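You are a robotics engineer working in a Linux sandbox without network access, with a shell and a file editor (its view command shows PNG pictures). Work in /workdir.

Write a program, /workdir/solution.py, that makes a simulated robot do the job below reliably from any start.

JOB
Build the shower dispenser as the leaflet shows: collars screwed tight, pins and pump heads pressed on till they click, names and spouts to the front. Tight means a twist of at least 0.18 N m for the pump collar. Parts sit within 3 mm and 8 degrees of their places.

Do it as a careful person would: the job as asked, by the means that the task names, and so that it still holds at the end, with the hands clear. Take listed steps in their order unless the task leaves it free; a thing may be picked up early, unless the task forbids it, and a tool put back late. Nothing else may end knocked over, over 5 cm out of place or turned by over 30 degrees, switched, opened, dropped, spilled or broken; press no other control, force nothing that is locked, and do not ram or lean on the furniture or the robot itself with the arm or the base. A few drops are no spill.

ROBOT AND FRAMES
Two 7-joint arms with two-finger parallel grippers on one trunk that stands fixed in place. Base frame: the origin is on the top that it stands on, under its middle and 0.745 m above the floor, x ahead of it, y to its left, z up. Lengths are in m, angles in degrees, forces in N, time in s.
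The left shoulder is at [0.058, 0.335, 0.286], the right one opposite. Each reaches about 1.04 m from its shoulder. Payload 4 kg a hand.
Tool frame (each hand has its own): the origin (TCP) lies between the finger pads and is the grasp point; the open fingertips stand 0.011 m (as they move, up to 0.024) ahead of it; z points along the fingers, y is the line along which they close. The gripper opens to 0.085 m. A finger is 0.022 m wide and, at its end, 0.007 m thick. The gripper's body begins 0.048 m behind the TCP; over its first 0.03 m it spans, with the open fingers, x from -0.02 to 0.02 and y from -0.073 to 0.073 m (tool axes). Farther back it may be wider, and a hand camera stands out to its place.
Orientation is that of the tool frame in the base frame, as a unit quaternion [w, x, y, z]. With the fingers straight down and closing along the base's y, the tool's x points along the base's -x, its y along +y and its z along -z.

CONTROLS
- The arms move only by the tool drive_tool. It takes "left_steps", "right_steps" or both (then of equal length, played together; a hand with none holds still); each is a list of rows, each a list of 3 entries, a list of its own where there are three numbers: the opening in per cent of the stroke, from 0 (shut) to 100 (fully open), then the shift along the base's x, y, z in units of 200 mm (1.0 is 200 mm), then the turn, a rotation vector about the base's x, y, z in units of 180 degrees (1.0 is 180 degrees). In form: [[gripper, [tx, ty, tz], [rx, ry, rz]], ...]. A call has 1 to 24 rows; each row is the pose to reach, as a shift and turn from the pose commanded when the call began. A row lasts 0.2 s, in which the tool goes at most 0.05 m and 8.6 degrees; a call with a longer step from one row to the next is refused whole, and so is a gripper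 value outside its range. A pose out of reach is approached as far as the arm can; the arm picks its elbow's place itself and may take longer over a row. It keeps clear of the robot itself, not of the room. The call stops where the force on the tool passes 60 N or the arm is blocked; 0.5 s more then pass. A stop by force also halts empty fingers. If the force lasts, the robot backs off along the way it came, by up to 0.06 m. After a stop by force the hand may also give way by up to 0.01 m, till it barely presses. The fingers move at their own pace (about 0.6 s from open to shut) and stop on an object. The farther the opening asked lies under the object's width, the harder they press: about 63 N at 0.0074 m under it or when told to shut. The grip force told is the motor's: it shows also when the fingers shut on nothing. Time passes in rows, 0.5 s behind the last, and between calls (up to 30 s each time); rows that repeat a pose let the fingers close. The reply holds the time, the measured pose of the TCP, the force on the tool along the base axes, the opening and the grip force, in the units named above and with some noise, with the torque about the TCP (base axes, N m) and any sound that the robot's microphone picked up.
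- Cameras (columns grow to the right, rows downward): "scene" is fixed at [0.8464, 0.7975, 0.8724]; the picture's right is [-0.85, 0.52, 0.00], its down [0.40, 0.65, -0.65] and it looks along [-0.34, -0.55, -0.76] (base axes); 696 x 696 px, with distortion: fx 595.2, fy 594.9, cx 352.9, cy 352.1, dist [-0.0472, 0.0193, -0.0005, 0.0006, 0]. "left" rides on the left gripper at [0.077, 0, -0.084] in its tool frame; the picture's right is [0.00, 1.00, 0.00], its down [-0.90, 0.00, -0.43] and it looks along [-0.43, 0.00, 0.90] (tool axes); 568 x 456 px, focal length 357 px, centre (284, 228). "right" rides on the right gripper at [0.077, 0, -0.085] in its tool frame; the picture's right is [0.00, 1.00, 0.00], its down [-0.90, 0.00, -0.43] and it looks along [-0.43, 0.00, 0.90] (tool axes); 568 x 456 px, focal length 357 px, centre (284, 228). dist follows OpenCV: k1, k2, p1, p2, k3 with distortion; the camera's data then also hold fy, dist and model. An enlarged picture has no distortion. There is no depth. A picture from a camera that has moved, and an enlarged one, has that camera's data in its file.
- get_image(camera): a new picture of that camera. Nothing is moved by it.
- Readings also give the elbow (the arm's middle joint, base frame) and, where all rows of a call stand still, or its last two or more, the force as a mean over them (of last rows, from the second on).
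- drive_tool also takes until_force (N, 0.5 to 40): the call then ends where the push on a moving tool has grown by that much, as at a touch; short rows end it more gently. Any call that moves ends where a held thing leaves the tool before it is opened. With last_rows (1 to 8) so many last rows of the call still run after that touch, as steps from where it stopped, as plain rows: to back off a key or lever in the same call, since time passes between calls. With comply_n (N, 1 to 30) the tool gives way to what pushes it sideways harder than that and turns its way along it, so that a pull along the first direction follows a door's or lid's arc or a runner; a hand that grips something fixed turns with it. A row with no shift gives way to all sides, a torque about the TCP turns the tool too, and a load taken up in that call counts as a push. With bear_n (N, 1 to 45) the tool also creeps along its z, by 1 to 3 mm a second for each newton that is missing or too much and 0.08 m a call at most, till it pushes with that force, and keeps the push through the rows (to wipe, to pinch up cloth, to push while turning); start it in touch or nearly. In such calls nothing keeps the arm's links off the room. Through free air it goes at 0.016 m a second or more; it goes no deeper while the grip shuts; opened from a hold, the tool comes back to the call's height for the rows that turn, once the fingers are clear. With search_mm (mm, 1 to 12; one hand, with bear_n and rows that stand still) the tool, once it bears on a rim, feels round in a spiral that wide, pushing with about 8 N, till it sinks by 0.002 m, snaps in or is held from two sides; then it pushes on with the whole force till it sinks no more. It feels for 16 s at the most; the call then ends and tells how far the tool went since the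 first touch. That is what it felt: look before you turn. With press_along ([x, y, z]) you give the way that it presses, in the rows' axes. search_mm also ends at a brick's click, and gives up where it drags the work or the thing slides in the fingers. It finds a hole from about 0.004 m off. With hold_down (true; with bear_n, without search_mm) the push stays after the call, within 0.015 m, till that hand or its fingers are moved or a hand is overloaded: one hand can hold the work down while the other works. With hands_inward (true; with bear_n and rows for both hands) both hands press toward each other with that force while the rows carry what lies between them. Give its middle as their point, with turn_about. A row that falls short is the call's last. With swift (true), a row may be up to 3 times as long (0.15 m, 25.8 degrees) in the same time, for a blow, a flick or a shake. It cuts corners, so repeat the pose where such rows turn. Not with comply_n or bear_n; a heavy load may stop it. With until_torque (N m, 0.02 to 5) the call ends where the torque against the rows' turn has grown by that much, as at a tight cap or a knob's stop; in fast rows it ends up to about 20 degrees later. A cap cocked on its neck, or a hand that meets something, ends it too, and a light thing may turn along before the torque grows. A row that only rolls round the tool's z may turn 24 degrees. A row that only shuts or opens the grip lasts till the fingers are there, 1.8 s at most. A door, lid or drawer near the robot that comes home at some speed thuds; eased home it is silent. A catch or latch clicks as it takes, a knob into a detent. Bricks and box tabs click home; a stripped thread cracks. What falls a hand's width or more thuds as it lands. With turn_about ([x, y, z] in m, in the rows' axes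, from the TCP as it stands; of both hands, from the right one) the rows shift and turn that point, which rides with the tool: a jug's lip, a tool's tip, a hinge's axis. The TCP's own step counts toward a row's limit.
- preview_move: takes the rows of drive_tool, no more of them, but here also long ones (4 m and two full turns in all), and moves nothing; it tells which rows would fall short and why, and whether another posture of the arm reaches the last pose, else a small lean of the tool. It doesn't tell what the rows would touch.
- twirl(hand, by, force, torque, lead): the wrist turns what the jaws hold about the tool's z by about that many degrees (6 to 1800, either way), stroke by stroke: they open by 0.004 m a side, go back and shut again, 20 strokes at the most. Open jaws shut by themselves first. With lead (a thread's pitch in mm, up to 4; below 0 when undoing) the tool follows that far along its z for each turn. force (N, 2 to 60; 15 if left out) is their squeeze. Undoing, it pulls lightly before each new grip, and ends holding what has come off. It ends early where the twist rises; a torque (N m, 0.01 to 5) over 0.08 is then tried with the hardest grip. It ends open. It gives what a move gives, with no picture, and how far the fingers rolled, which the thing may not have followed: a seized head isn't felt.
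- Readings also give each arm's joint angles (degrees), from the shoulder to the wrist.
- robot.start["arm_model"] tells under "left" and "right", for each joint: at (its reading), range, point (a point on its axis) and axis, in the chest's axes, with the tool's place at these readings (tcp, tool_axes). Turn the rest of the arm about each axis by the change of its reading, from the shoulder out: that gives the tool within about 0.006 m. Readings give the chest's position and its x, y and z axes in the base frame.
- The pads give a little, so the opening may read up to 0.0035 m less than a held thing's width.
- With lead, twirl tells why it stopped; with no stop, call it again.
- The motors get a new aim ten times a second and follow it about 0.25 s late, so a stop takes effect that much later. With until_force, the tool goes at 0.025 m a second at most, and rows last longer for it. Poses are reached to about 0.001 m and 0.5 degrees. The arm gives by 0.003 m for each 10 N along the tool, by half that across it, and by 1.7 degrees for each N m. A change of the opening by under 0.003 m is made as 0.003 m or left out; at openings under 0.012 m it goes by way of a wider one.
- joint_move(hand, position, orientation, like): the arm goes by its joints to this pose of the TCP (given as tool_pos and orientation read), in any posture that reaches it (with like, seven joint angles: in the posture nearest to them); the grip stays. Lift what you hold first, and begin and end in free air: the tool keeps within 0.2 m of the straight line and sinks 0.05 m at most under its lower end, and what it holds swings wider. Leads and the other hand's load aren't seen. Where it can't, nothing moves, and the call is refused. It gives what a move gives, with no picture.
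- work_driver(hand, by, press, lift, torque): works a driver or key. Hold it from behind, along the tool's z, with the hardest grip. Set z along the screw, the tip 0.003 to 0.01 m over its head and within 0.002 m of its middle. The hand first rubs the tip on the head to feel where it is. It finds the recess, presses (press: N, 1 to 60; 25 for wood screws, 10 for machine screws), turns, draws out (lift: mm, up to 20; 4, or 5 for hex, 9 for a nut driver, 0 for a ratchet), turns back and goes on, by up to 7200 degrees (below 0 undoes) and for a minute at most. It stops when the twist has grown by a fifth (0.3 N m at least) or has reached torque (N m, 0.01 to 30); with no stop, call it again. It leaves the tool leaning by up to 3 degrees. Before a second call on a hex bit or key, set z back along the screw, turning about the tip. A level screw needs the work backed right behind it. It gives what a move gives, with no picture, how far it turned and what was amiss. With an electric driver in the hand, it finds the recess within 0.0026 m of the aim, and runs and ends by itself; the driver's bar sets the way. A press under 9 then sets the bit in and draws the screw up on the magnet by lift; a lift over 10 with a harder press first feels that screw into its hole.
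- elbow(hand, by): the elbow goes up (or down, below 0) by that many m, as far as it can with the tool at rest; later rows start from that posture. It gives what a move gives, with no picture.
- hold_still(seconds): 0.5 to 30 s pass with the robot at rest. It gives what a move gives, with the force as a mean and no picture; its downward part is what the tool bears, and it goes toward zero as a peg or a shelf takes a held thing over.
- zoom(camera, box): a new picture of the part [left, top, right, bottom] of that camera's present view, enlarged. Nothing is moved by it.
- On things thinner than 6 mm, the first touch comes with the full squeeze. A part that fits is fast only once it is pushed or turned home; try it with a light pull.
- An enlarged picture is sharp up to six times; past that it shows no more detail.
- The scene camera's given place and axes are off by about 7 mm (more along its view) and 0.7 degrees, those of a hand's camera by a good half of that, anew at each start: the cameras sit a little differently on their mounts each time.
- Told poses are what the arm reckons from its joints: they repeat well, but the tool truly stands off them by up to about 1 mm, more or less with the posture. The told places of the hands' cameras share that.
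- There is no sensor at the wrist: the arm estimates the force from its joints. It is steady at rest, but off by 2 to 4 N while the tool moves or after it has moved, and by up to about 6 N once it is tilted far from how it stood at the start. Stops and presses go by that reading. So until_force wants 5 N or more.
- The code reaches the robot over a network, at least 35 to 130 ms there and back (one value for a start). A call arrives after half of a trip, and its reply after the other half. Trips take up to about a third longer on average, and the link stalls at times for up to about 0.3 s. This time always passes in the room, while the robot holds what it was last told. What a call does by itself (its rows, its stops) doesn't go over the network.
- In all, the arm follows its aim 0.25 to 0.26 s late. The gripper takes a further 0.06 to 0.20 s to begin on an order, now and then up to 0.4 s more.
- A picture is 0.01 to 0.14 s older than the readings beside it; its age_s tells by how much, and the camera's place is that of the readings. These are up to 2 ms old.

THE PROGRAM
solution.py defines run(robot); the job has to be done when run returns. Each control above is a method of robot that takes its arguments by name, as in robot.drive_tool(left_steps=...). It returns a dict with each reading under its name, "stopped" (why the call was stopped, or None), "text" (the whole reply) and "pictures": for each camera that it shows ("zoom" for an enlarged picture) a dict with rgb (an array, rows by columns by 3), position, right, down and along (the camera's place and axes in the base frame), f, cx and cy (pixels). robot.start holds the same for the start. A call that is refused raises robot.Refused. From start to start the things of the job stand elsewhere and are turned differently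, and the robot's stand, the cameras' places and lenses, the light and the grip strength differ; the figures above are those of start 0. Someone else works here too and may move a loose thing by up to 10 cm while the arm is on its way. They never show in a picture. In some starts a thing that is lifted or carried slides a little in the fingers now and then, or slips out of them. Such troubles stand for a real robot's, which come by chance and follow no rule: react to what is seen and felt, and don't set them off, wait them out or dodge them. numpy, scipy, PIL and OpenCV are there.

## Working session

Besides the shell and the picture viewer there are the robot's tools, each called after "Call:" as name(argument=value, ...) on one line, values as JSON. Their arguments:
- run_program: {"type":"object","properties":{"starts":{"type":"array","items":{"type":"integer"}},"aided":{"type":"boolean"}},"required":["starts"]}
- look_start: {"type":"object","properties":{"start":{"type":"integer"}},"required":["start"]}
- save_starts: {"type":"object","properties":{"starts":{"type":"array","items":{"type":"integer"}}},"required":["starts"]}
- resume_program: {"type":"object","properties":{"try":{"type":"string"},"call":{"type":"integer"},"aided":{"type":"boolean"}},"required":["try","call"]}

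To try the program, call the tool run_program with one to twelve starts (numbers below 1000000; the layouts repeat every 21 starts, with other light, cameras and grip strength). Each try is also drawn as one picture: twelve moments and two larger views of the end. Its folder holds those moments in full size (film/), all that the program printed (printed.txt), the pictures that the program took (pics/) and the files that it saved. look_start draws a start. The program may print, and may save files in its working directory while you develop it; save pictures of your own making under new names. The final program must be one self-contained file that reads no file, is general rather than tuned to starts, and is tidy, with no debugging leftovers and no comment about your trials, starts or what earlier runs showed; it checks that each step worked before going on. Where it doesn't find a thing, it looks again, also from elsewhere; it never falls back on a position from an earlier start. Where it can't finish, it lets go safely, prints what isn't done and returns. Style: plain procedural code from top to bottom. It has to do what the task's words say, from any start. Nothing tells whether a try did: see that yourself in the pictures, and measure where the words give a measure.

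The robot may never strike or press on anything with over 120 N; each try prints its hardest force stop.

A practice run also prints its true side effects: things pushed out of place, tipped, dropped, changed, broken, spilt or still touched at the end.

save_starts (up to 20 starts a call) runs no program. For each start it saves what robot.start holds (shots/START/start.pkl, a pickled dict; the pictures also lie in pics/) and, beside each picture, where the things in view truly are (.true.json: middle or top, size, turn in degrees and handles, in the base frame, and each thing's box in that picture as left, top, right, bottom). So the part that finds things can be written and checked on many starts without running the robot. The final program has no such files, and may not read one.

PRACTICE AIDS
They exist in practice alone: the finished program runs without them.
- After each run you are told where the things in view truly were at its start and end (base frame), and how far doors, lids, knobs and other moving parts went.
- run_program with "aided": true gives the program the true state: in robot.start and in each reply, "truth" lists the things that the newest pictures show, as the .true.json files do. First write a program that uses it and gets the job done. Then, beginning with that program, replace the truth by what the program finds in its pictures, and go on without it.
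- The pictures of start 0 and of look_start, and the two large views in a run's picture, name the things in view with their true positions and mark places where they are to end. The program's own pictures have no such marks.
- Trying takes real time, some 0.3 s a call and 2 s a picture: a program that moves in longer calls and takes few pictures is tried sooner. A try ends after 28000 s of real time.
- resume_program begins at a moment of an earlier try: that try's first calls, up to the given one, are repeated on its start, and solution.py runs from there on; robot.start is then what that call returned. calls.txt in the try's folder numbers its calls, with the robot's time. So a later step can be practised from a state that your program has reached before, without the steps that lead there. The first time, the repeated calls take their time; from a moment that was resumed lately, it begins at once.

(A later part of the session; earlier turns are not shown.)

Call:
run_program(starts=[300,301,302,303,304,305,306,307,308,309,310,311], aided=false)

```text
start 300: the program ran to its end; ended at 1668 s after 1051 calls; force stops 0; side effects: none; picture: runs/040_start300/film.png
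truly, at the start (base frame, m): refill bottle middle [0.208, -0.047, 0.064], turned 17.0 degrees; name plate middle [0.301, -0.272, 0.027], turned 45.0 degrees; dosing pump middle [0.52, 0.237, 0.078], turned 45.0 degrees; refill bottle middle [0.075, -0.214, 0.022], turned 66.0 degrees; name plate middle [0.417, -0.156, 0.027], turned 45.0 degrees; dosing pump middle [0.578, 0.295, 0.078], turned 45.0 degrees; refill bottle middle [0.26, 0.018, 0.064], turned 88.0 degrees; name plate middle [0.359, -0.214, 0.027], turned 45.0 degrees; dosing pump middle [0.636, 0.353, 0.078], turned 45.0 degrees; locking bar middle [0.53, -0.021, 0.025], turned 45.0 degrees; drip trough middle [0.26, -0.119, 0.02], turned 45.0 degrees; drip grid middle [0.313, -0.171, 0.023], turned 45.0 degrees; pump collar middle [0.566, 0.191, 0.022], turned 45.0 degrees; pump head middle [0.623, 0.154, 0.021], turned -170.0 degrees; pump collar middle [0.624, 0.249, 0.022], turned 45.0 degrees; pump head middle [0.679, 0.193, 0.021], turned 45.0 degrees
truly, at the end (base frame, m): refill bottle middle [0.378, 0.045, 0.07], turned 45.0 degrees; name plate middle [0.399, 0.022, 0.039], turned 45.0 degrees; dosing pump middle [0.378, 0.044, 0.09], turned 51.0 degrees; refill bottle middle [0.421, 0.089, 0.07], turned 45.0 degrees; name plate middle [0.442, 0.066, 0.039], turned 45.0 degrees; dosing pump middle [0.421, 0.089, 0.09], turned 15.0 degrees; refill bottle middle [0.465, 0.133, 0.07], turned 135.0 degrees; name plate middle [0.487, 0.111, 0.039], turned 45.0 degrees; dosing pump middle [0.465, 0.132, 0.09], turned 47.0 degrees; locking bar middle [0.422, 0.088, 0.104], turned 45.0 degrees; drip trough middle [0.464, 0.045, 0.026], turned 45.0 degrees; drip grid middle [0.464, 0.045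, 0.032], turned 45.0 degrees; pump collar middle [0.378, 0.045, 0.117], turned 4.0 degrees; pump head middle [0.391, 0.031, 0.153], turned 45.0 degrees; pump collar middle [0.421, 0.089, 0.117], turned 30.0 degrees; pump head middle [0.434, 0.075, 0.153], turned 44.0 degrees
The dispenser is built.

start 301: the program ran to its end; ended at 1538 s after 972 calls; force stops 0; side effects: none; picture: runs/040_start301/film.png
truly, at the start (base frame, m): refill bottle middle [0.5, -0.105, 0.064], turned 2.0 degrees; name plate middle [0.655, -0.129, 0.027], turned 90.0 degrees; dosing pump middle [0.45, 0.385, 0.078], turned 90.0 degrees; refill bottle middle [0.437, -0.106, 0.064], turned 1.0 degrees; name plate middle [0.655, 0.035, 0.027], turned 90.0 degrees; dosing pump middle [0.45, 0.467, 0.078], turned 90.0 degrees; refill bottle middle [0.504, 0.025, 0.064], turned 148.0 degrees; name plate middle [0.655, -0.047, 0.027], turned 90.0 degrees; dosing pump middle [0.45, 0.549, 0.078], turned 90.0 degrees; locking bar middle [0.64, 0.21, 0.025], turned 90.0 degrees; drip trough middle [0.548, -0.177, 0.02], turned 2.0 degrees; drip grid middle [0.592, -0.05, 0.023], turned 90.0 degrees; pump collar middle [0.515, 0.385, 0.022], turned 90.0 degrees; pump head middle [0.594, 0.385, 0.021], turned 90.0 degrees; pump collar middle [0.517, 0.458, 0.022], turned -69.0 degrees; pump head middle [0.594, 0.467, 0.021], turned 90.0 degrees
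truly, at the end (base frame, m): refill bottle middle [0.485, 0.147, 0.07], turned 90.0 degrees; name plate middle [0.516, 0.148, 0.039], turned 91.0 degrees; dosing pump middle [0.486, 0.147, 0.09], turned 50.0 degrees; refill bottle middle [0.485, 0.21, 0.07], turned 0.0 degrees; name plate middle [0.515, 0.21, 0.039], turned 90.0 degrees; dosing pump middle [0.486, 0.21, 0.09], turned 61.0 degrees; refill bottle middle [0.485, 0.272, 0.07], turned -179.0 degrees; name plate middle [0.515, 0.272, 0.039], turned 90.0 degrees; dosing pump middle [0.485, 0.272, 0.09], turned 25.0 degrees; locking bar middle [0.486, 0.21, 0.104], turned 90.0 degrees; drip trough middle [0.546, 0.211, 0.026], turned -90.0 degrees; drip grid middle [0.546, 0.211, 0.032], turned 90.0 degrees; pump collar middle [0.485, 0.147, 0.117], turned 13.0 degrees; pump head middle [0.504, 0.21, 0.153], turned 90.0 degrees; pump collar middle [0.485, 0.272, 0.117], turned -110.0 degrees; pump head middle [0.504, 0.147, 0.153], turned 90.0 degrees
The dispenser is built.

start 302: the program ran to its end; ended at 1280 s after 824 calls; force stops 0; side effects: none; picture: runs/040_start302/film.png
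truly, at the start (base frame, m): name plate middle [0.301, -0.272, 0.027], turned 45.0 degrees; dosing pump middle [0.52, 0.237, 0.078], turned 45.0 degrees; refill bottle middle [0.095, -0.126, 0.064], turned 46.0 degrees; name plate middle [0.417, -0.156, 0.027], turned 45.0 degrees; dosing pump middle [0.578, 0.295, 0.078], turned 45.0 degrees; refill bottle middle [0.272, -0.011, 0.064], turned 45.0 degrees; name plate middle [0.359, -0.214, 0.027], turned 45.0 degrees; dosing pump middle [0.636, 0.353, 0.078], turned 45.0 degrees; locking bar middle [0.53, -0.021, 0.025], turned 45.0 degrees; drip trough middle [0.26, -0.119, 0.02], turned 45.0 degrees; drip grid middle [0.313, -0.171, 0.023], turned 45.0 degrees; pump collar middle [0.566, 0.191, 0.022], turned 45.0 degrees; pump head middle [0.61, 0.139, 0.021], turned 122.0 degrees; pump collar middle [0.624, 0.249, 0.022], turned 45.0 degrees; pump head middle [0.679, 0.193, 0.021], turned 45.0 degrees; pump collar middle [0.682, 0.307, 0.022], turned 45.0 degrees
truly, at the end (base frame, m): refill bottle middle [0.376, 0.045, 0.07], turned 45.0 degrees; name plate middle [0.397, 0.023, 0.039], turned 45.0 degrees; dosing pump middle [0.376, 0.045, 0.09], turned -8.0 degrees; refill bottle middle [0.42, 0.089, 0.07], turned 45.0 degrees; name plate middle [0.441, 0.067, 0.039], turned 44.0 degrees; dosing pump middle [0.464, 0.132, 0.09], turned 15.0 degrees; refill bottle middle [0.464, 0.132, 0.07], turned 46.0 degrees; name plate middle [0.485, 0.111, 0.039], turned 44.0 degrees; dosing pump middle [0.42, 0.089, 0.09], turned 30.0 degrees; locking bar middle [0.42, 0.088, 0.104], turned 45.0 degrees; drip trough middle [0.462, 0.046, 0.026], turned 45.0 degrees; drip grid middle [0.462, 0.046, 0.032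], turned 45.0 degrees; pump collar middle [0.464, 0.132, 0.117], turned 33.0 degrees; pump head middle [0.477, 0.119, 0.153], turned 45.0 degrees; pump collar middle [0.42, 0.089, 0.117], turned 32.0 degrees; pump head middle [0.389, 0.032, 0.153], turned 44.0 degrees
The dispenser is built.

start 303: the program ran to its end; ended at 1247 s after 827 calls; force stops 0; side effects: none; picture: runs/040_start303/film.png
truly, at the start (base frame, m): refill bottle middle [0.214, -0.069, 0.064], turned 45.0 degrees; name plate middle [0.301, -0.272, 0.027], turned 45.0 degrees; dosing pump middle [0.52, 0.237, 0.078], turned 45.0 degrees; refill bottle middle [0.048, -0.089, 0.022], turned 61.0 degrees; name plate middle [0.417, -0.156, 0.027], turned 45.0 degrees; dosing pump middle [0.578, 0.295, 0.078], turned 45.0 degrees; refill bottle middle [0.294, 0.054, 0.064], turned -39.0 degrees; name plate middle [0.359, -0.214, 0.027], turned 45.0 degrees; dosing pump middle [0.636, 0.353, 0.078], turned 45.0 degrees; locking bar middle [0.53, -0.021, 0.025], turned 45.0 degrees; drip trough middle [0.26, -0.119, 0.02], turned 45.0 degrees; drip grid middle [0.313, -0.171, 0.023], turned 45.0 degrees; pump collar middle [0.542, 0.193, 0.022], turned 31.0 degrees; pump head middle [0.621, 0.135, 0.021], turned 45.0 degrees; pump collar middle [0.624, 0.249, 0.022], turned 45.0 degrees; pump head middle [0.679, 0.193, 0.021], turned 45.0 degrees
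truly, at the end (base frame, m): refill bottle middle [0.376, 0.045, 0.07], turned 45.0 degrees; name plate middle [0.397, 0.023, 0.039], turned 46.0 degrees; dosing pump middle [0.465, 0.133, 0.09], turned 45.0 degrees; refill bottle middle [0.42, 0.089, 0.07], turned 135.0 degrees; name plate middle [0.441, 0.067, 0.039], turned 45.0 degrees; dosing pump middle [0.419, 0.089, 0.09], turned 1.0 degrees; refill bottle middle [0.464, 0.133, 0.07], turned 45.0 degrees; name plate middle [0.485, 0.111, 0.039], turned 45.0 degrees; dosing pump middle [0.376, 0.045, 0.09], turned -18.0 degrees; locking bar middle [0.421, 0.089, 0.104], turned 45.0 degrees; drip trough middle [0.462, 0.046, 0.026], turned 45.0 degrees; drip grid middle [0.462, 0.046, 0.032], turned 45.0 degrees; pump collar middle [0.464, 0.133, 0.117], turned 17.0 degrees; pump head middle [0.432, 0.076, 0.153], turned 44.0 degrees; pump collar middle [0.376, 0.045, 0.117], turned -25.0 degrees; pump head middle [0.389, 0.032, 0.154], turned 44.0 degrees
The dispenser is built.

start 304: the program ran to its end; ended at 1178 s after 805 calls; force stops 0; side effects: none; picture: runs/040_start304/film.png
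truly, at the start (base frame, m): refill bottle middle [0.211, -0.045, 0.064], turned -4.0 degrees; name plate middle [0.301, -0.272, 0.027], turned 45.0 degrees; dosing pump middle [0.52, 0.237, 0.078], turned 45.0 degrees; refill bottle middle [0.156, -0.127, 0.064], turned 45.0 degrees; name plate middle [0.417, -0.156, 0.027], turned 45.0 degrees; dosing pump middle [0.578, 0.295, 0.078], turned 45.0 degrees; refill bottle middle [0.272, -0.011, 0.064], turned 45.0 degrees; name plate middle [0.359, -0.214, 0.027], turned 45.0 degrees; dosing pump middle [0.636, 0.353, 0.078], turned 45.0 degrees; locking bar middle [0.53, -0.021, 0.025], turned 45.0 degrees; drip trough middle [0.26, -0.119, 0.02], turned 45.0 degrees; drip grid middle [0.313, -0.171, 0.023], turned 45.0 degrees; pump collar middle [0.566, 0.191, 0.022], turned 45.0 degrees; pump head middle [0.621, 0.135, 0.021], turned 45.0 degrees; pump collar middle [0.624, 0.249, 0.022], turned 45.0 degrees; pump head middle [0.679, 0.193, 0.021], turned 45.0 degrees
truly, at the end (base frame, m): refill bottle middle [0.377, 0.045, 0.07], turned 46.0 degrees; name plate middle [0.398, 0.024, 0.039], turned 45.0 degrees; dosing pump middle [0.377, 0.044, 0.09], turned -17.0 degrees; refill bottle middle [0.422, 0.089, 0.07], turned 45.0 degrees; name plate middle [0.442, 0.067, 0.039], turned 45.0 degrees; dosing pump middle [0.465, 0.132, 0.09], turned -3.0 degrees; refill bottle middle [0.465, 0.133, 0.07], turned 45.0 degrees; name plate middle [0.486, 0.111, 0.039], turned 45.0 degrees; dosing pump middle [0.421, 0.088, 0.09], turned -20.0 degrees; locking bar middle [0.422, 0.088, 0.104], turned 45.0 degrees; drip trough middle [0.463, 0.045, 0.026], turned 45.0 degrees; drip grid middle [0.464, 0.046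, 0.032], turned 46.0 degrees; pump collar middle [0.465, 0.133, 0.117], turned 32.0 degrees; pump head middle [0.479, 0.119, 0.153], turned 44.0 degrees; pump collar middle [0.422, 0.089, 0.117], turned -1.0 degrees; pump head middle [0.434, 0.075, 0.153], turned 45.0 degrees
The dispenser is built.

start 305: the program ran to its end; ended at 1301 s after 879 calls; force stops 0; side effects: none; picture: runs/040_start305/film.png
truly, at the start (base frame, m): refill bottle middle [0.18, -0.075, 0.064], turned 57.0 degrees; name plate middle [0.301, -0.272, 0.027], turned 45.0 degrees; dosing pump middle [0.52, 0.237, 0.078], turned 45.0 degrees; refill bottle middle [0.125, -0.131, 0.064], turned 65.0 degrees; name plate middle [0.417, -0.156, 0.027], turned 45.0 degrees; dosing pump middle [0.578, 0.295, 0.078], turned 45.0 degrees; refill bottle middle [0.266, 0.006, 0.064], turned -160.0 degrees; name plate middle [0.359, -0.214, 0.027], turned 45.0 degrees; dosing pump middle [0.636, 0.353, 0.078], turned 45.0 degrees; locking bar middle [0.53, -0.021, 0.025], turned 45.0 degrees; drip trough middle [0.26, -0.119, 0.02], turned 45.0 degrees; drip grid middle [0.313, -0.171, 0.023], turned 45.0 degrees; pump collar middle [0.566, 0.191, 0.022], turned 45.0 degrees; pump head middle [0.621, 0.135, 0.021], turned 45.0 degrees; pump collar middle [0.624, 0.249, 0.022], turned 45.0 degrees; pump head middle [0.679, 0.193, 0.021], turned 45.0 degrees
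truly, at the end (base frame, m): refill bottle middle [0.377, 0.044, 0.07], turned 135.0 degrees; name plate middle [0.399, 0.023, 0.039], turned 45.0 degrees; dosing pump middle [0.466, 0.132, 0.09], turned 46.0 degrees; refill bottle middle [0.422, 0.089, 0.07], turned 135.0 degrees; name plate middle [0.443, 0.067, 0.039], turned 45.0 degrees; dosing pump middle [0.378, 0.044, 0.09], turned -2.0 degrees; refill bottle middle [0.465, 0.133, 0.07], turned -135.0 degrees; name plate middle [0.487, 0.111, 0.039], turned 45.0 degrees; dosing pump middle [0.422, 0.089, 0.09], turned -28.0 degrees; locking bar middle [0.422, 0.088, 0.104], turned 45.0 degrees; drip trough middle [0.464, 0.047, 0.026], turned 45.0 degrees; drip grid middle [0.465, 0.047, 0.032], turned 44.0 degrees; pump collar middle [0.377, 0.044, 0.117], turned 34.0 degrees; pump head middle [0.391, 0.031, 0.153], turned 45.0 degrees; pump collar middle [0.465, 0.133, 0.117], turned 32.0 degrees; pump head middle [0.435, 0.076, 0.153], turned 44.0 degrees
The dispenser is built.

start 306: the program ran to its end; ended at 1452 s after 925 calls; force stops 0; side effects: none; picture: runs/040_start306/film.png
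truly, at the start (base frame, m): refill bottle middle [0.214, -0.069, 0.064], turned 45.0 degrees; name plate middle [0.301, -0.272, 0.027], turned 45.0 degrees; dosing pump middle [0.52, 0.237, 0.078], turned 45.0 degrees; refill bottle middle [0.152, -0.107, 0.064], turned -168.0 degrees; name plate middle [0.417, -0.156, 0.027], turned 45.0 degrees; dosing pump middle [0.578, 0.295, 0.078], turned 45.0 degrees; refill bottle middle [0.257, 0.01, 0.064], turned -140.0 degrees; name plate middle [0.359, -0.214, 0.027], turned 45.0 degrees; dosing pump middle [0.636, 0.353, 0.078], turned 45.0 degrees; locking bar middle [0.53, -0.021, 0.025], turned 45.0 degrees; drip trough middle [0.26, -0.119, 0.02], turned 45.0 degrees; drip grid middle [0.313, -0.171, 0.023], turned 45.0 degrees; pump collar middle [0.566, 0.191, 0.022], turned 45.0 degrees; pump head middle [0.621, 0.135, 0.021], turned 45.0 degrees; pump collar middle [0.608, 0.242, 0.022], turned 10.0 degrees; pump head middle [0.679, 0.193, 0.021], turned 45.0 degrees
truly, at the end (base frame, m): refill bottle middle [0.376, 0.045, 0.07], turned 45.0 degrees; name plate middle [0.398, 0.023, 0.039], turned 45.0 degrees; dosing pump middle [0.464, 0.134, 0.09], turned 45.0 degrees; refill bottle middle [0.42, 0.088, 0.07], turned -135.0 degrees; name plate middle [0.442, 0.068, 0.039], turned 45.0 degrees; dosing pump middle [0.376, 0.044, 0.09], turned 31.0 degrees; refill bottle middle [0.464, 0.133, 0.07], turned -135.0 degrees; name plate middle [0.485, 0.111, 0.039], turned 45.0 degrees; dosing pump middle [0.421, 0.088, 0.09], turned -33.0 degrees; locking bar middle [0.421, 0.088, 0.104], turned 45.0 degrees; drip trough middle [0.463, 0.045, 0.026], turned 45.0 degrees; drip grid middle [0.462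, 0.045, 0.032], turned 45.0 degrees; pump collar middle [0.42, 0.088, 0.117], turned 29.0 degrees; pump head middle [0.389, 0.031, 0.154], turned 45.0 degrees; pump collar middle [0.464, 0.133, 0.117], turned -1.0 degrees; pump head middle [0.478, 0.121, 0.153], turned 47.0 degrees
The dispenser is built.

start 307: the program ran to its end; ended at 1429 s after 954 calls; force stops 0; side effects: none; picture: runs/040_start307/film.png
truly, at the start (base frame, m): refill bottle middle [0.25, -0.104, 0.064], turned 45.0 degrees; name plate middle [0.337, -0.307, 0.027], turned 45.0 degrees; dosing pump middle [0.555, 0.202, 0.078], turned 45.0 degrees; refill bottle middle [0.044, -0.172, 0.022], turned -108.0 degrees; name plate middle [0.453, -0.191, 0.027], turned 45.0 degrees; dosing pump middle [0.613, 0.26, 0.078], turned 45.0 degrees; refill bottle middle [0.308, -0.046, 0.064], turned 45.0 degrees; name plate middle [0.395, -0.249, 0.027], turned 45.0 degrees; dosing pump middle [0.671, 0.317, 0.078], turned 45.0 degrees; locking bar middle [0.566, -0.057, 0.025], turned 45.0 degrees; drip trough middle [0.296, -0.154, 0.02], turned 45.0 degrees; drip grid middle [0.348, -0.206, 0.023], turned 45.0 degrees; pump collar middle [0.601, 0.156, 0.022], turned 45.0 degrees; pump head middle [0.653, 0.098, 0.021], turned -46.0 degrees; pump collar middle [0.659, 0.214, 0.022], turned 45.0 degrees; pump head middle [0.715, 0.158, 0.021], turned 45.0 degrees
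truly, at the end (base frame, m): refill bottle middle [0.412, 0.009, 0.07], turned 45.0 degrees; name plate middle [0.433, -0.012, 0.039], turned 45.0 degrees; dosing pump middle [0.412, 0.009, 0.09], turned 44.0 degrees; refill bottle middle [0.456, 0.053, 0.07], turned 45.0 degrees; name plate middle [0.477, 0.031, 0.039], turned 45.0 degrees; dosing pump middle [0.5, 0.096, 0.09], turned 34.0 degrees; refill bottle middle [0.5, 0.097, 0.07], turned 135.0 degrees; name plate middle [0.521, 0.075, 0.039], turned 45.0 degrees; dosing pump middle [0.456, 0.054, 0.09], turned -39.0 degrees; locking bar middle [0.457, 0.053, 0.104], turned 45.0 degrees; drip trough middle [0.499, 0.01, 0.026], turned 45.0 degrees; drip grid middle [0.498, 0.01, 0.032], turned 45.0 degrees; pump collar middle [0.5, 0.097, 0.117], turned 32.0 degrees; pump head middle [0.469, 0.041, 0.153], turned 45.0 degrees; pump collar middle [0.456, 0.053, 0.117], turned 0.0 degrees; pump head middle [0.513, 0.083, 0.153], turned 45.0 degrees
The dispenser is built.

start 308: the program ran to its end; ended at 1759 s after 1093 calls; force stops 0; side effects: none; picture: runs/040_start308/film.png
truly, at the start (base frame, m): refill bottle middle [0.487, -0.253, 0.022], turned -13.0 degrees; name plate middle [0.655, -0.129, 0.027], turned 90.0 degrees; dosing pump middle [0.45, 0.385, 0.078], turned 90.0 degrees; refill bottle middle [0.329, -0.157, 0.022], turned -97.0 degrees; name plate middle [0.655, 0.035, 0.027], turned 90.0 degrees; dosing pump middle [0.45, 0.467, 0.078], turned 90.0 degrees; refill bottle middle [0.421, 0.046, 0.064], turned -143.0 degrees; name plate middle [0.655, -0.047, 0.027], turned 90.0 degrees; dosing pump middle [0.45, 0.549, 0.078], turned 90.0 degrees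; locking bar middle [0.64, 0.21, 0.025], turned 90.0 degrees; drip trough middle [0.518, -0.05, 0.02], turned 90.0 degrees; drip grid middle [0.592, -0.05, 0.023], turned 90.0 degrees; pump collar middle [0.502, 0.404, 0.022], turned 154.0 degrees; pump head middle [0.594, 0.385, 0.021], turned 90.0 degrees; pump collar middle [0.515, 0.467, 0.022], turned 90.0 degrees; pump head middle [0.594, 0.467, 0.021], turned 90.0 degrees
truly, at the end (base frame, m): refill bottle middle [0.485, 0.148, 0.07], turned 179.0 degrees; name plate middle [0.515, 0.147, 0.039], turned 90.0 degrees; dosing pump middle [0.485, 0.21, 0.09], turned 62.0 degrees; refill bottle middle [0.485, 0.21, 0.07], turned 0.0 degrees; name plate middle [0.515, 0.211, 0.039], turned 90.0 degrees; dosing pump middle [0.485, 0.148, 0.09], turned 30.0 degrees; refill bottle middle [0.485, 0.272, 0.07], turned -90.0 degrees; name plate middle [0.515, 0.272, 0.039], turned 90.0 degrees; dosing pump middle [0.485, 0.271, 0.09], turned 64.0 degrees; locking bar middle [0.485, 0.21, 0.104], turned 90.0 degrees; drip trough middle [0.546, 0.209, 0.026], turned 90.0 degrees; drip grid middle [0.546, 0.209, 0.032], turned 89.0 degrees; pump collar middle [0.485, 0.272, 0.117], turned 112.0 degrees; pump head middle [0.504, 0.21, 0.153], turned 89.0 degrees; pump collar middle [0.485, 0.21, 0.117], turned 49.0 degrees; pump head middle [0.504, 0.271, 0.153], turned 89.0 degrees
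The dispenser is built.

start 309: the program ran to its end; ended at 1244 s after 820 calls; force stops 0; side effects: none; picture: runs/040_start309/film.png
truly, at the start (base frame, m): refill bottle middle [0.431, -0.03, 0.064], turned -19.0 degrees; name plate middle [0.655, -0.129, 0.027], turned 90.0 degrees; dosing pump middle [0.45, 0.385, 0.078], turned 90.0 degrees; refill bottle middle [0.422, -0.148, 0.064], turned 161.0 degrees; name plate middle [0.655, 0.035, 0.027], turned 90.0 degrees; dosing pump middle [0.45, 0.467, 0.078], turned 90.0 degrees; refill bottle middle [0.45, 0.035, 0.064], turned 90.0 degrees; name plate middle [0.655, -0.047, 0.027], turned 90.0 degrees; dosing pump middle [0.45, 0.549, 0.078], turned 90.0 degrees; locking bar middle [0.64, 0.21, 0.025], turned 90.0 degrees; drip trough middle [0.518, -0.05, 0.02], turned 90.0 degrees; drip grid middle [0.599, -0.067, 0.023], turned -86.0 degrees; pump collar middle [0.529, 0.367, 0.022], turned 133.0 degrees; pump head middle [0.594, 0.385, 0.021], turned 90.0 degrees; pump collar middle [0.515, 0.467, 0.022], turned 90.0 degrees; pump head middle [0.594, 0.467, 0.021], turned 90.0 degrees
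truly, at the end (base frame, m): refill bottle middle [0.485, 0.147, 0.07], turned 0.0 degrees; name plate middle [0.514, 0.147, 0.039], turned 90.0 degrees; refill bottle middle [0.484, 0.209, 0.07], turned -180.0 degrees; name plate middle [0.515, 0.209, 0.039], turned 90.0 degrees; dosing pump middle [0.484, 0.209, 0.09], turned 65.0 degrees; refill bottle middle [0.484, 0.272, 0.07], turned 90.0 degrees; name plate middle [0.514, 0.272, 0.039], turned 90.0 degrees; dosing pump middle [0.485, 0.272, 0.09], turned 59.0 degrees; locking bar middle [0.485, 0.209, 0.104], turned 90.0 degrees; drip trough middle [0.545, 0.209, 0.026], turned 90.0 degrees; drip grid middle [0.545, 0.21, 0.032], turned -90.0 degrees; pump collar middle [0.484, 0.272, 0.117], turned 117.0 degrees; pump head middle [0.503, 0.272, 0.153], turned 89.0 degrees; pump collar middle [0.484, 0.209, 0.117], turned 47.0 degrees; pump head middle [0.503, 0.147, 0.153], turned 89.0 degrees; pump collar middle [0.485, 0.147, 0.117], turned -9.0 degrees
The dispenser is built.

start 310: the program ran to its end; ended at 1413 s after 907 calls; force stops 0; side effects: none; picture: runs/040_start310/film.png
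truly, at the start (base frame, m): name plate middle [0.337, -0.307, 0.027], turned 45.0 degrees; dosing pump middle [0.555, 0.202, 0.078], turned 45.0 degrees; refill bottle middle [0.148, -0.174, 0.064], turned 136.0 degrees; name plate middle [0.453, -0.191, 0.027], turned 45.0 degrees; dosing pump middle [0.613, 0.26, 0.078], turned 45.0 degrees; refill bottle middle [0.32, 0.013, 0.064], turned 146.0 degrees; name plate middle [0.395, -0.249, 0.027], turned 45.0 degrees; dosing pump middle [0.671, 0.317, 0.078], turned 45.0 degrees; locking bar middle [0.566, -0.057, 0.025], turned 45.0 degrees; drip trough middle [0.296, -0.154, 0.02], turned 45.0 degrees; drip grid middle [0.348, -0.206, 0.023], turned 45.0 degrees; pump collar middle [0.601, 0.156, 0.022], turned 45.0 degrees; pump head middle [0.663, 0.116, 0.021], turned -122.0 degrees; pump collar middle [0.676, 0.206, 0.022], turned 141.0 degrees; pump head middle [0.715, 0.158, 0.021], turned 45.0 degrees; pump collar middle [0.717, 0.272, 0.022], turned 45.0 degrees
truly, at the end (base frame, m): refill bottle middle [0.411, 0.009, 0.07], turned 45.0 degrees; name plate middle [0.433, -0.012, 0.039], turned 45.0 degrees; dosing pump middle [0.456, 0.053, 0.09], turned 18.0 degrees; refill bottle middle [0.456, 0.053, 0.07], turned 135.0 degrees; name plate middle [0.477, 0.032, 0.039], turned 44.0 degrees; dosing pump middle [0.412, 0.009, 0.09], turned 50.0 degrees; refill bottle middle [0.5, 0.097, 0.07], turned 135.0 degrees; name plate middle [0.521, 0.075, 0.039], turned 44.0 degrees; dosing pump middle [0.5, 0.097, 0.09], turned -11.0 degrees; locking bar middle [0.457, 0.053, 0.104], turned 45.0 degrees; drip trough middle [0.498, 0.01, 0.026], turned 45.0 degrees; drip grid middle [0.499, 0.01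, 0.032], turned 45.0 degrees; pump collar middle [0.411, 0.009, 0.117], turned 4.0 degrees; pump head middle [0.47, 0.04, 0.153], turned 46.0 degrees; pump collar middle [0.5, 0.097, 0.117], turned 95.0 degrees; pump head middle [0.425, -0.005, 0.153], turned 43.0 degrees
The dispenser is built.

start 311: the program ran to its end; ended at 1236 s after 829 calls; force stops 0; side effects: none; picture: runs/040_start311/film.png
truly, at the start (base frame, m): refill bottle middle [0.45, -0.047, 0.064], turned 90.0 degrees; name plate middle [0.655, -0.129, 0.027], turned 90.0 degrees; dosing pump middle [0.45, 0.385, 0.078], turned 90.0 degrees; refill bottle middle [0.434, -0.16, 0.064], turned 161.0 degrees; name plate middle [0.655, 0.035, 0.027], turned 90.0 degrees; dosing pump middle [0.45, 0.467, 0.078], turned 90.0 degrees; refill bottle middle [0.45, 0.035, 0.064], turned 90.0 degrees; name plate middle [0.655, -0.047, 0.027], turned 90.0 degrees; dosing pump middle [0.45, 0.549, 0.078], turned 90.0 degrees; locking bar middle [0.64, 0.21, 0.025], turned 90.0 degrees; drip trough middle [0.532, -0.121, 0.02], turned 89.0 degrees; drip grid middle [0.592, -0.05, 0.023], turned 90.0 degrees; pump collar middle [0.515, 0.385, 0.022], turned 90.0 degrees; pump head middle [0.594, 0.385, 0.021], turned 90.0 degrees; pump collar middle [0.507, 0.453, 0.022], turned 1.0 degrees; pump head middle [0.594, 0.467, 0.021], turned 90.0 degrees
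truly, at the end (base frame, m): refill bottle middle [0.484, 0.148, 0.07], turned 90.0 degrees; name plate middle [0.515, 0.148, 0.039], turned 90.0 degrees; dosing pump middle [0.484, 0.273, 0.09], turned 61.0 degrees; refill bottle middle [0.484, 0.211, 0.07], turned 180.0 degrees; name plate middle [0.515, 0.209, 0.039], turned 90.0 degrees; dosing pump middle [0.484, 0.21, 0.09], turned 94.0 degrees; refill bottle middle [0.484, 0.272, 0.07], turned 90.0 degrees; name plate middle [0.515, 0.272, 0.039], turned 90.0 degrees; dosing pump middle [0.485, 0.147, 0.09], turned 61.0 degrees; locking bar middle [0.485, 0.21, 0.104], turned 90.0 degrees; drip trough middle [0.544, 0.209, 0.026], turned 90.0 degrees; drip grid middle [0.544, 0.209, 0.032], turned 90.0 degrees; pump collar middle [0.484, 0.211, 0.117], turned 45.0 degrees; pump head middle [0.502, 0.272, 0.153], turned 90.0 degrees; pump collar middle [0.484, 0.272, 0.117], turned -41.0 degrees; pump head middle [0.503, 0.147, 0.153], turned 90.0 degrees
The dispenser is built.
```

```bash
cd /workdir; cat dev/ends.py; python dev/ends.py 040; ls runs/040_start300; for s in 300 301 302 303 304 305 306 307 308 309 310 311; do echo $s; cat runs/040_start$s/printed.txt | tail -3; done
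```

```text
"""ends.py RUN: the last wide hand view of each start of a run"""
import sys,glob,json,cv2,numpy as np
ims=[]
for d in sorted(glob.glob('/workdir/runs/%s_start*'%sys.argv[1])):
    fs=sorted(glob.glob(d+'/pics/*_zoom.png'),key=lambda f:int(f.split('/')[-1].split('_')[0]))
    if not fs: continue
    k=-3 if len(sys.argv)<3 else int(sys.argv[2])
    im=cv2.resize(cv2.imread(fs[k]),(500,400),interpolation=cv2.INTER_AREA);cv2.putText(im,d.split('start')[1],(4,18),0,.6,(0,255,255),2);ims.append(im)
cols=3;h,w=400,500;M=np.zeros((h*-(-len(ims)//cols),w*cols,3),'u1')
for k,i in enumerate(ims):M[k//cols*h:k//cols*h+h,k%cols*w:k%cols*w+w]=i
cv2.imwrite('/workdir/m.png',M)
calls.txt
film
film.png
pics
printed.txt
solution.py
300
The dispenser is built.
301
The dispenser is built.
302
The dispenser is built.
303
The dispenser is built.
304
The dispenser is built.
305
The dispenser is built.
306
The dispenser is built.
307
The dispenser is built.
308
The dispenser is built.
309
The dispenser is built.
310
The dispenser is built.
311
The dispenser is built.
```

View /workdir/m.png

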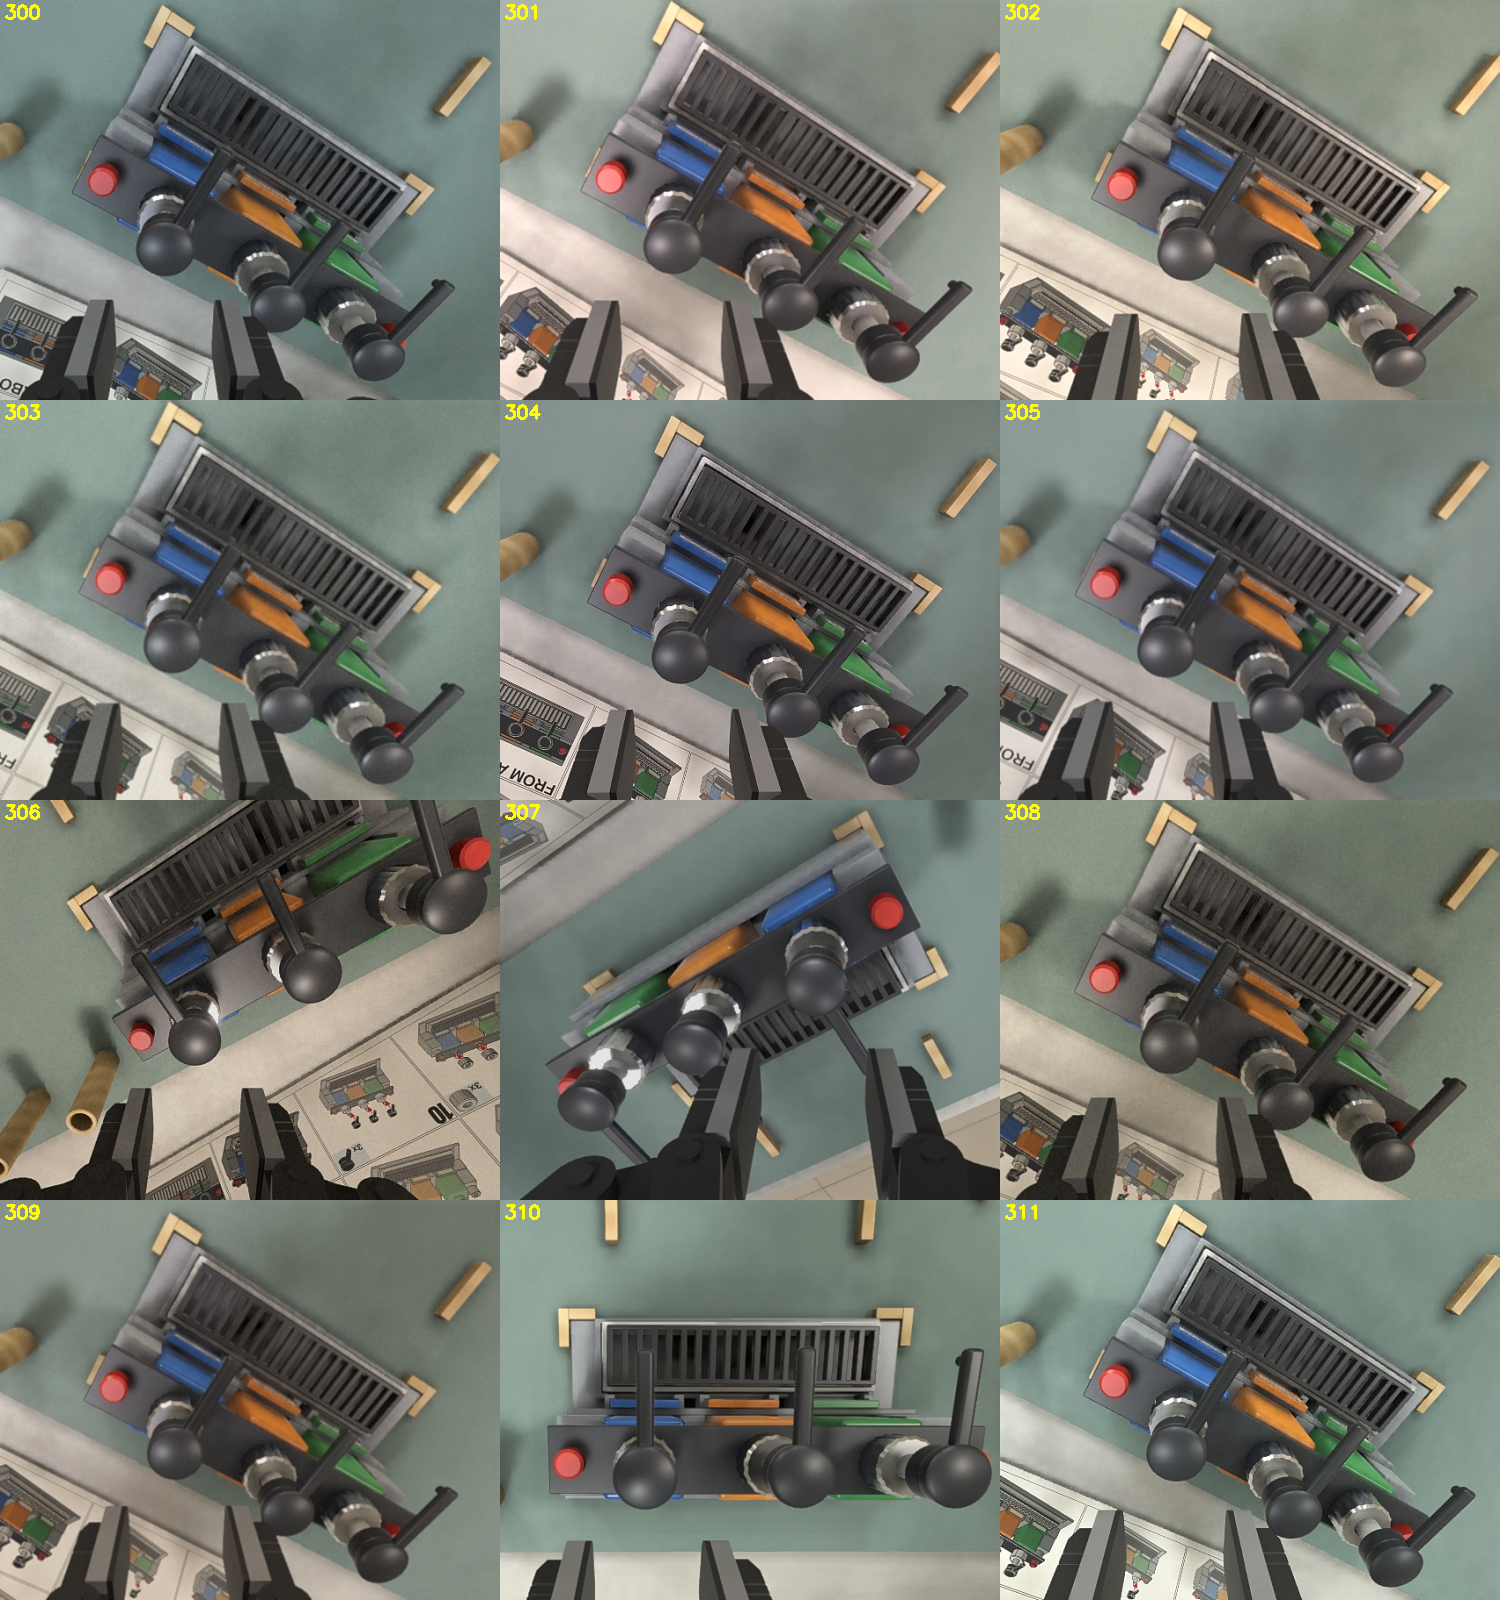

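```bash
cd /workdir; ls runs/040_start300/film runs/040_start300/pics | head -30; ls runs/040_start300/pics | tail -12; head -5 runs/040_start300/calls.txt; tail -5 runs/040_start300/calls.txt | cut -c1-400; grep -c click runs/040_start3*/calls.txt; python - <<'E'
import cv2
print(cv2.imread('/workdir/runs/040_start300/film.png').shape)
E
```

```text
runs/040_start300/film:
00_0s.png
01_55s.png
02_91s.png
03_181s.png
04_281s.png
05_386s.png
06_592s.png
07_772s.png
08_950s.png
09_1173s.png
10_1381s.png
11_1668s.png

runs/040_start300/pics:
000_left.json
000_left.png
000_right.json
000_right.png
000_scene.json
000_scene.png
007_zoom.json
007_zoom.png
011_zoom.json
011_zoom.png
014_zoom.json
014_zoom.png
021_zoom.json
021_zoom.png
024_zoom.json
968_zoom.json
968_zoom.png
989_zoom.json
989_zoom.png
990_zoom.json
990_zoom.png
993_zoom.json
993_zoom.png
998_zoom.json
998_zoom.png
999_zoom.json
999_zoom.png
1 1.0 s drive_tool
2 2.3 s drive_tool
3 10.2 s joint_move
4 11.7 s drive_tool
5 12.8 s hold_still
1047 1661.3 s drive_tool
1048 1662.4 s hold_still
1049 1662.6 s zoom
1050 1665.6 s joint_move
1051 1668.1 s joint_move
runs/040_start300/calls.txt:0
runs/040_start301/calls.txt:0
runs/040_start302/calls.txt:0
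runs/040_start303/calls.txt:0
runs/040_start304/calls.txt:0
runs/040_start305/calls.txt:0
runs/040_start306/calls.txt:0
runs/040_start307/calls.txt:0
runs/040_start308/calls.txt:0
runs/040_start309/calls.txt:0
runs/040_start310/calls.txt:0
runs/040_start311/calls.txt:0
(1000, 1280, 3)
```

View /workdir/runs/040_start308/film.png

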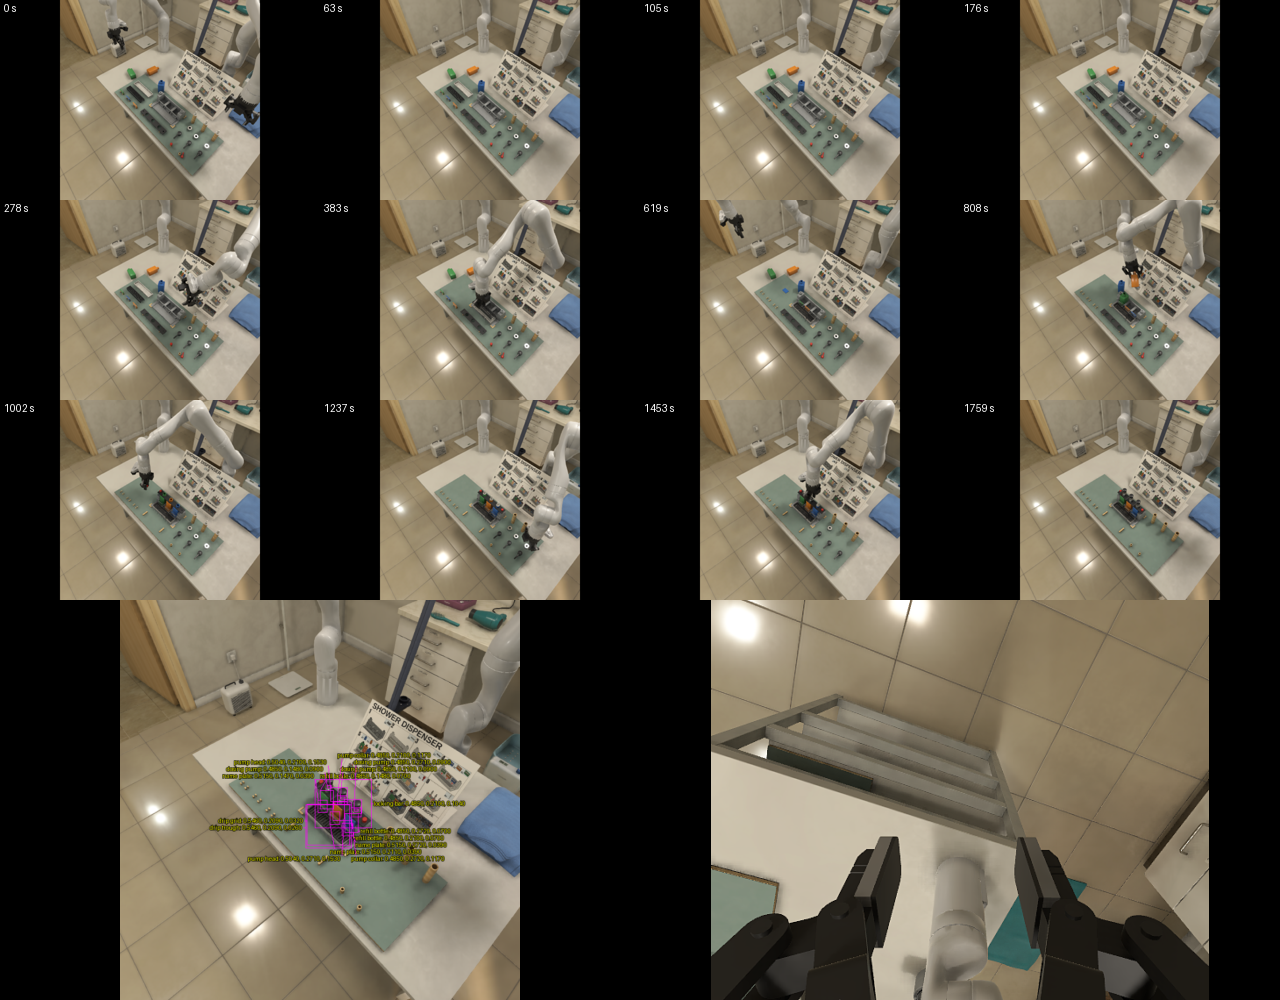

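```bash
cd /workdir; grep -n -i "pin" solution.py | head -40; cat runs/040_start300/pics/999_zoom.json; sed -n '/^def run/,$p' solution.py
```

```text
282:PIN_TUBE = [rod(6.5, -23, 0)]
308:    pin=kind([rod(7.5, 0, 11), rod(6, 11, 12.5), rod(3, -20, 0, fillet=1)], (0, 0, 6), 0,
309:             [rest(shift(0, 0, 23), PIN_TUBE), lying(7.5), lying(12.5, 180)],
339:    parts += [new_part(name + ' pin', 'pin', 'red', shift(0, y, 95)) for name, y in (('first', -100), ('second', 100))]
740:        spin = Rotation.from_matrix(T[:3, :3] @ now[:, :3, :3].transpose(0, 2, 1)).as_rotvec()
741:        error = np.concatenate([T[:3, 3] - now[:, :3, 3], spin * 300], 1)
1814:        if T is None and (part['kind'], other['kind']) == ('pin', 'tube'):
2041:        if tool(hand)[2, 3] - T[2, 3] > most + 5 * (part['kind'] == 'pin' and not attempt):
2137:    """Press a pin or a head home with the shut fingertips."""
2279:    tubes = [dict(new_part('empty tube', 'tube', 'wood'), done=True) for part in PARTS if part['kind'] == 'pin' and not part['holder']]
{"position": [0.6525, 0.2079, 0.1947], "right": [0.9366, -0.3502, -0.0022], "down": [-0.3144, -0.8438, 0.4348], "along": [-0.1542, -0.4067, -0.9005], "f": 357.0, "cx": 284.0, "cy": 228.0, "age_s": 0.071}def run(robot):
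    try:
        if get_ready(robot):
            for part in PARTS:
                part['done'] = part['done'] or fit_part(part)
                if not part['done']:
                    break
    except robot.Refused as trouble:
        print('Stopped:', trouble)
    for hand in HANDS:
        park(hand)
    missing = [part['name'] for part in PARTS if not part['done']]
    print('Not done: ' + ', '.join(missing) if missing else 'The dispenser is built.')
```

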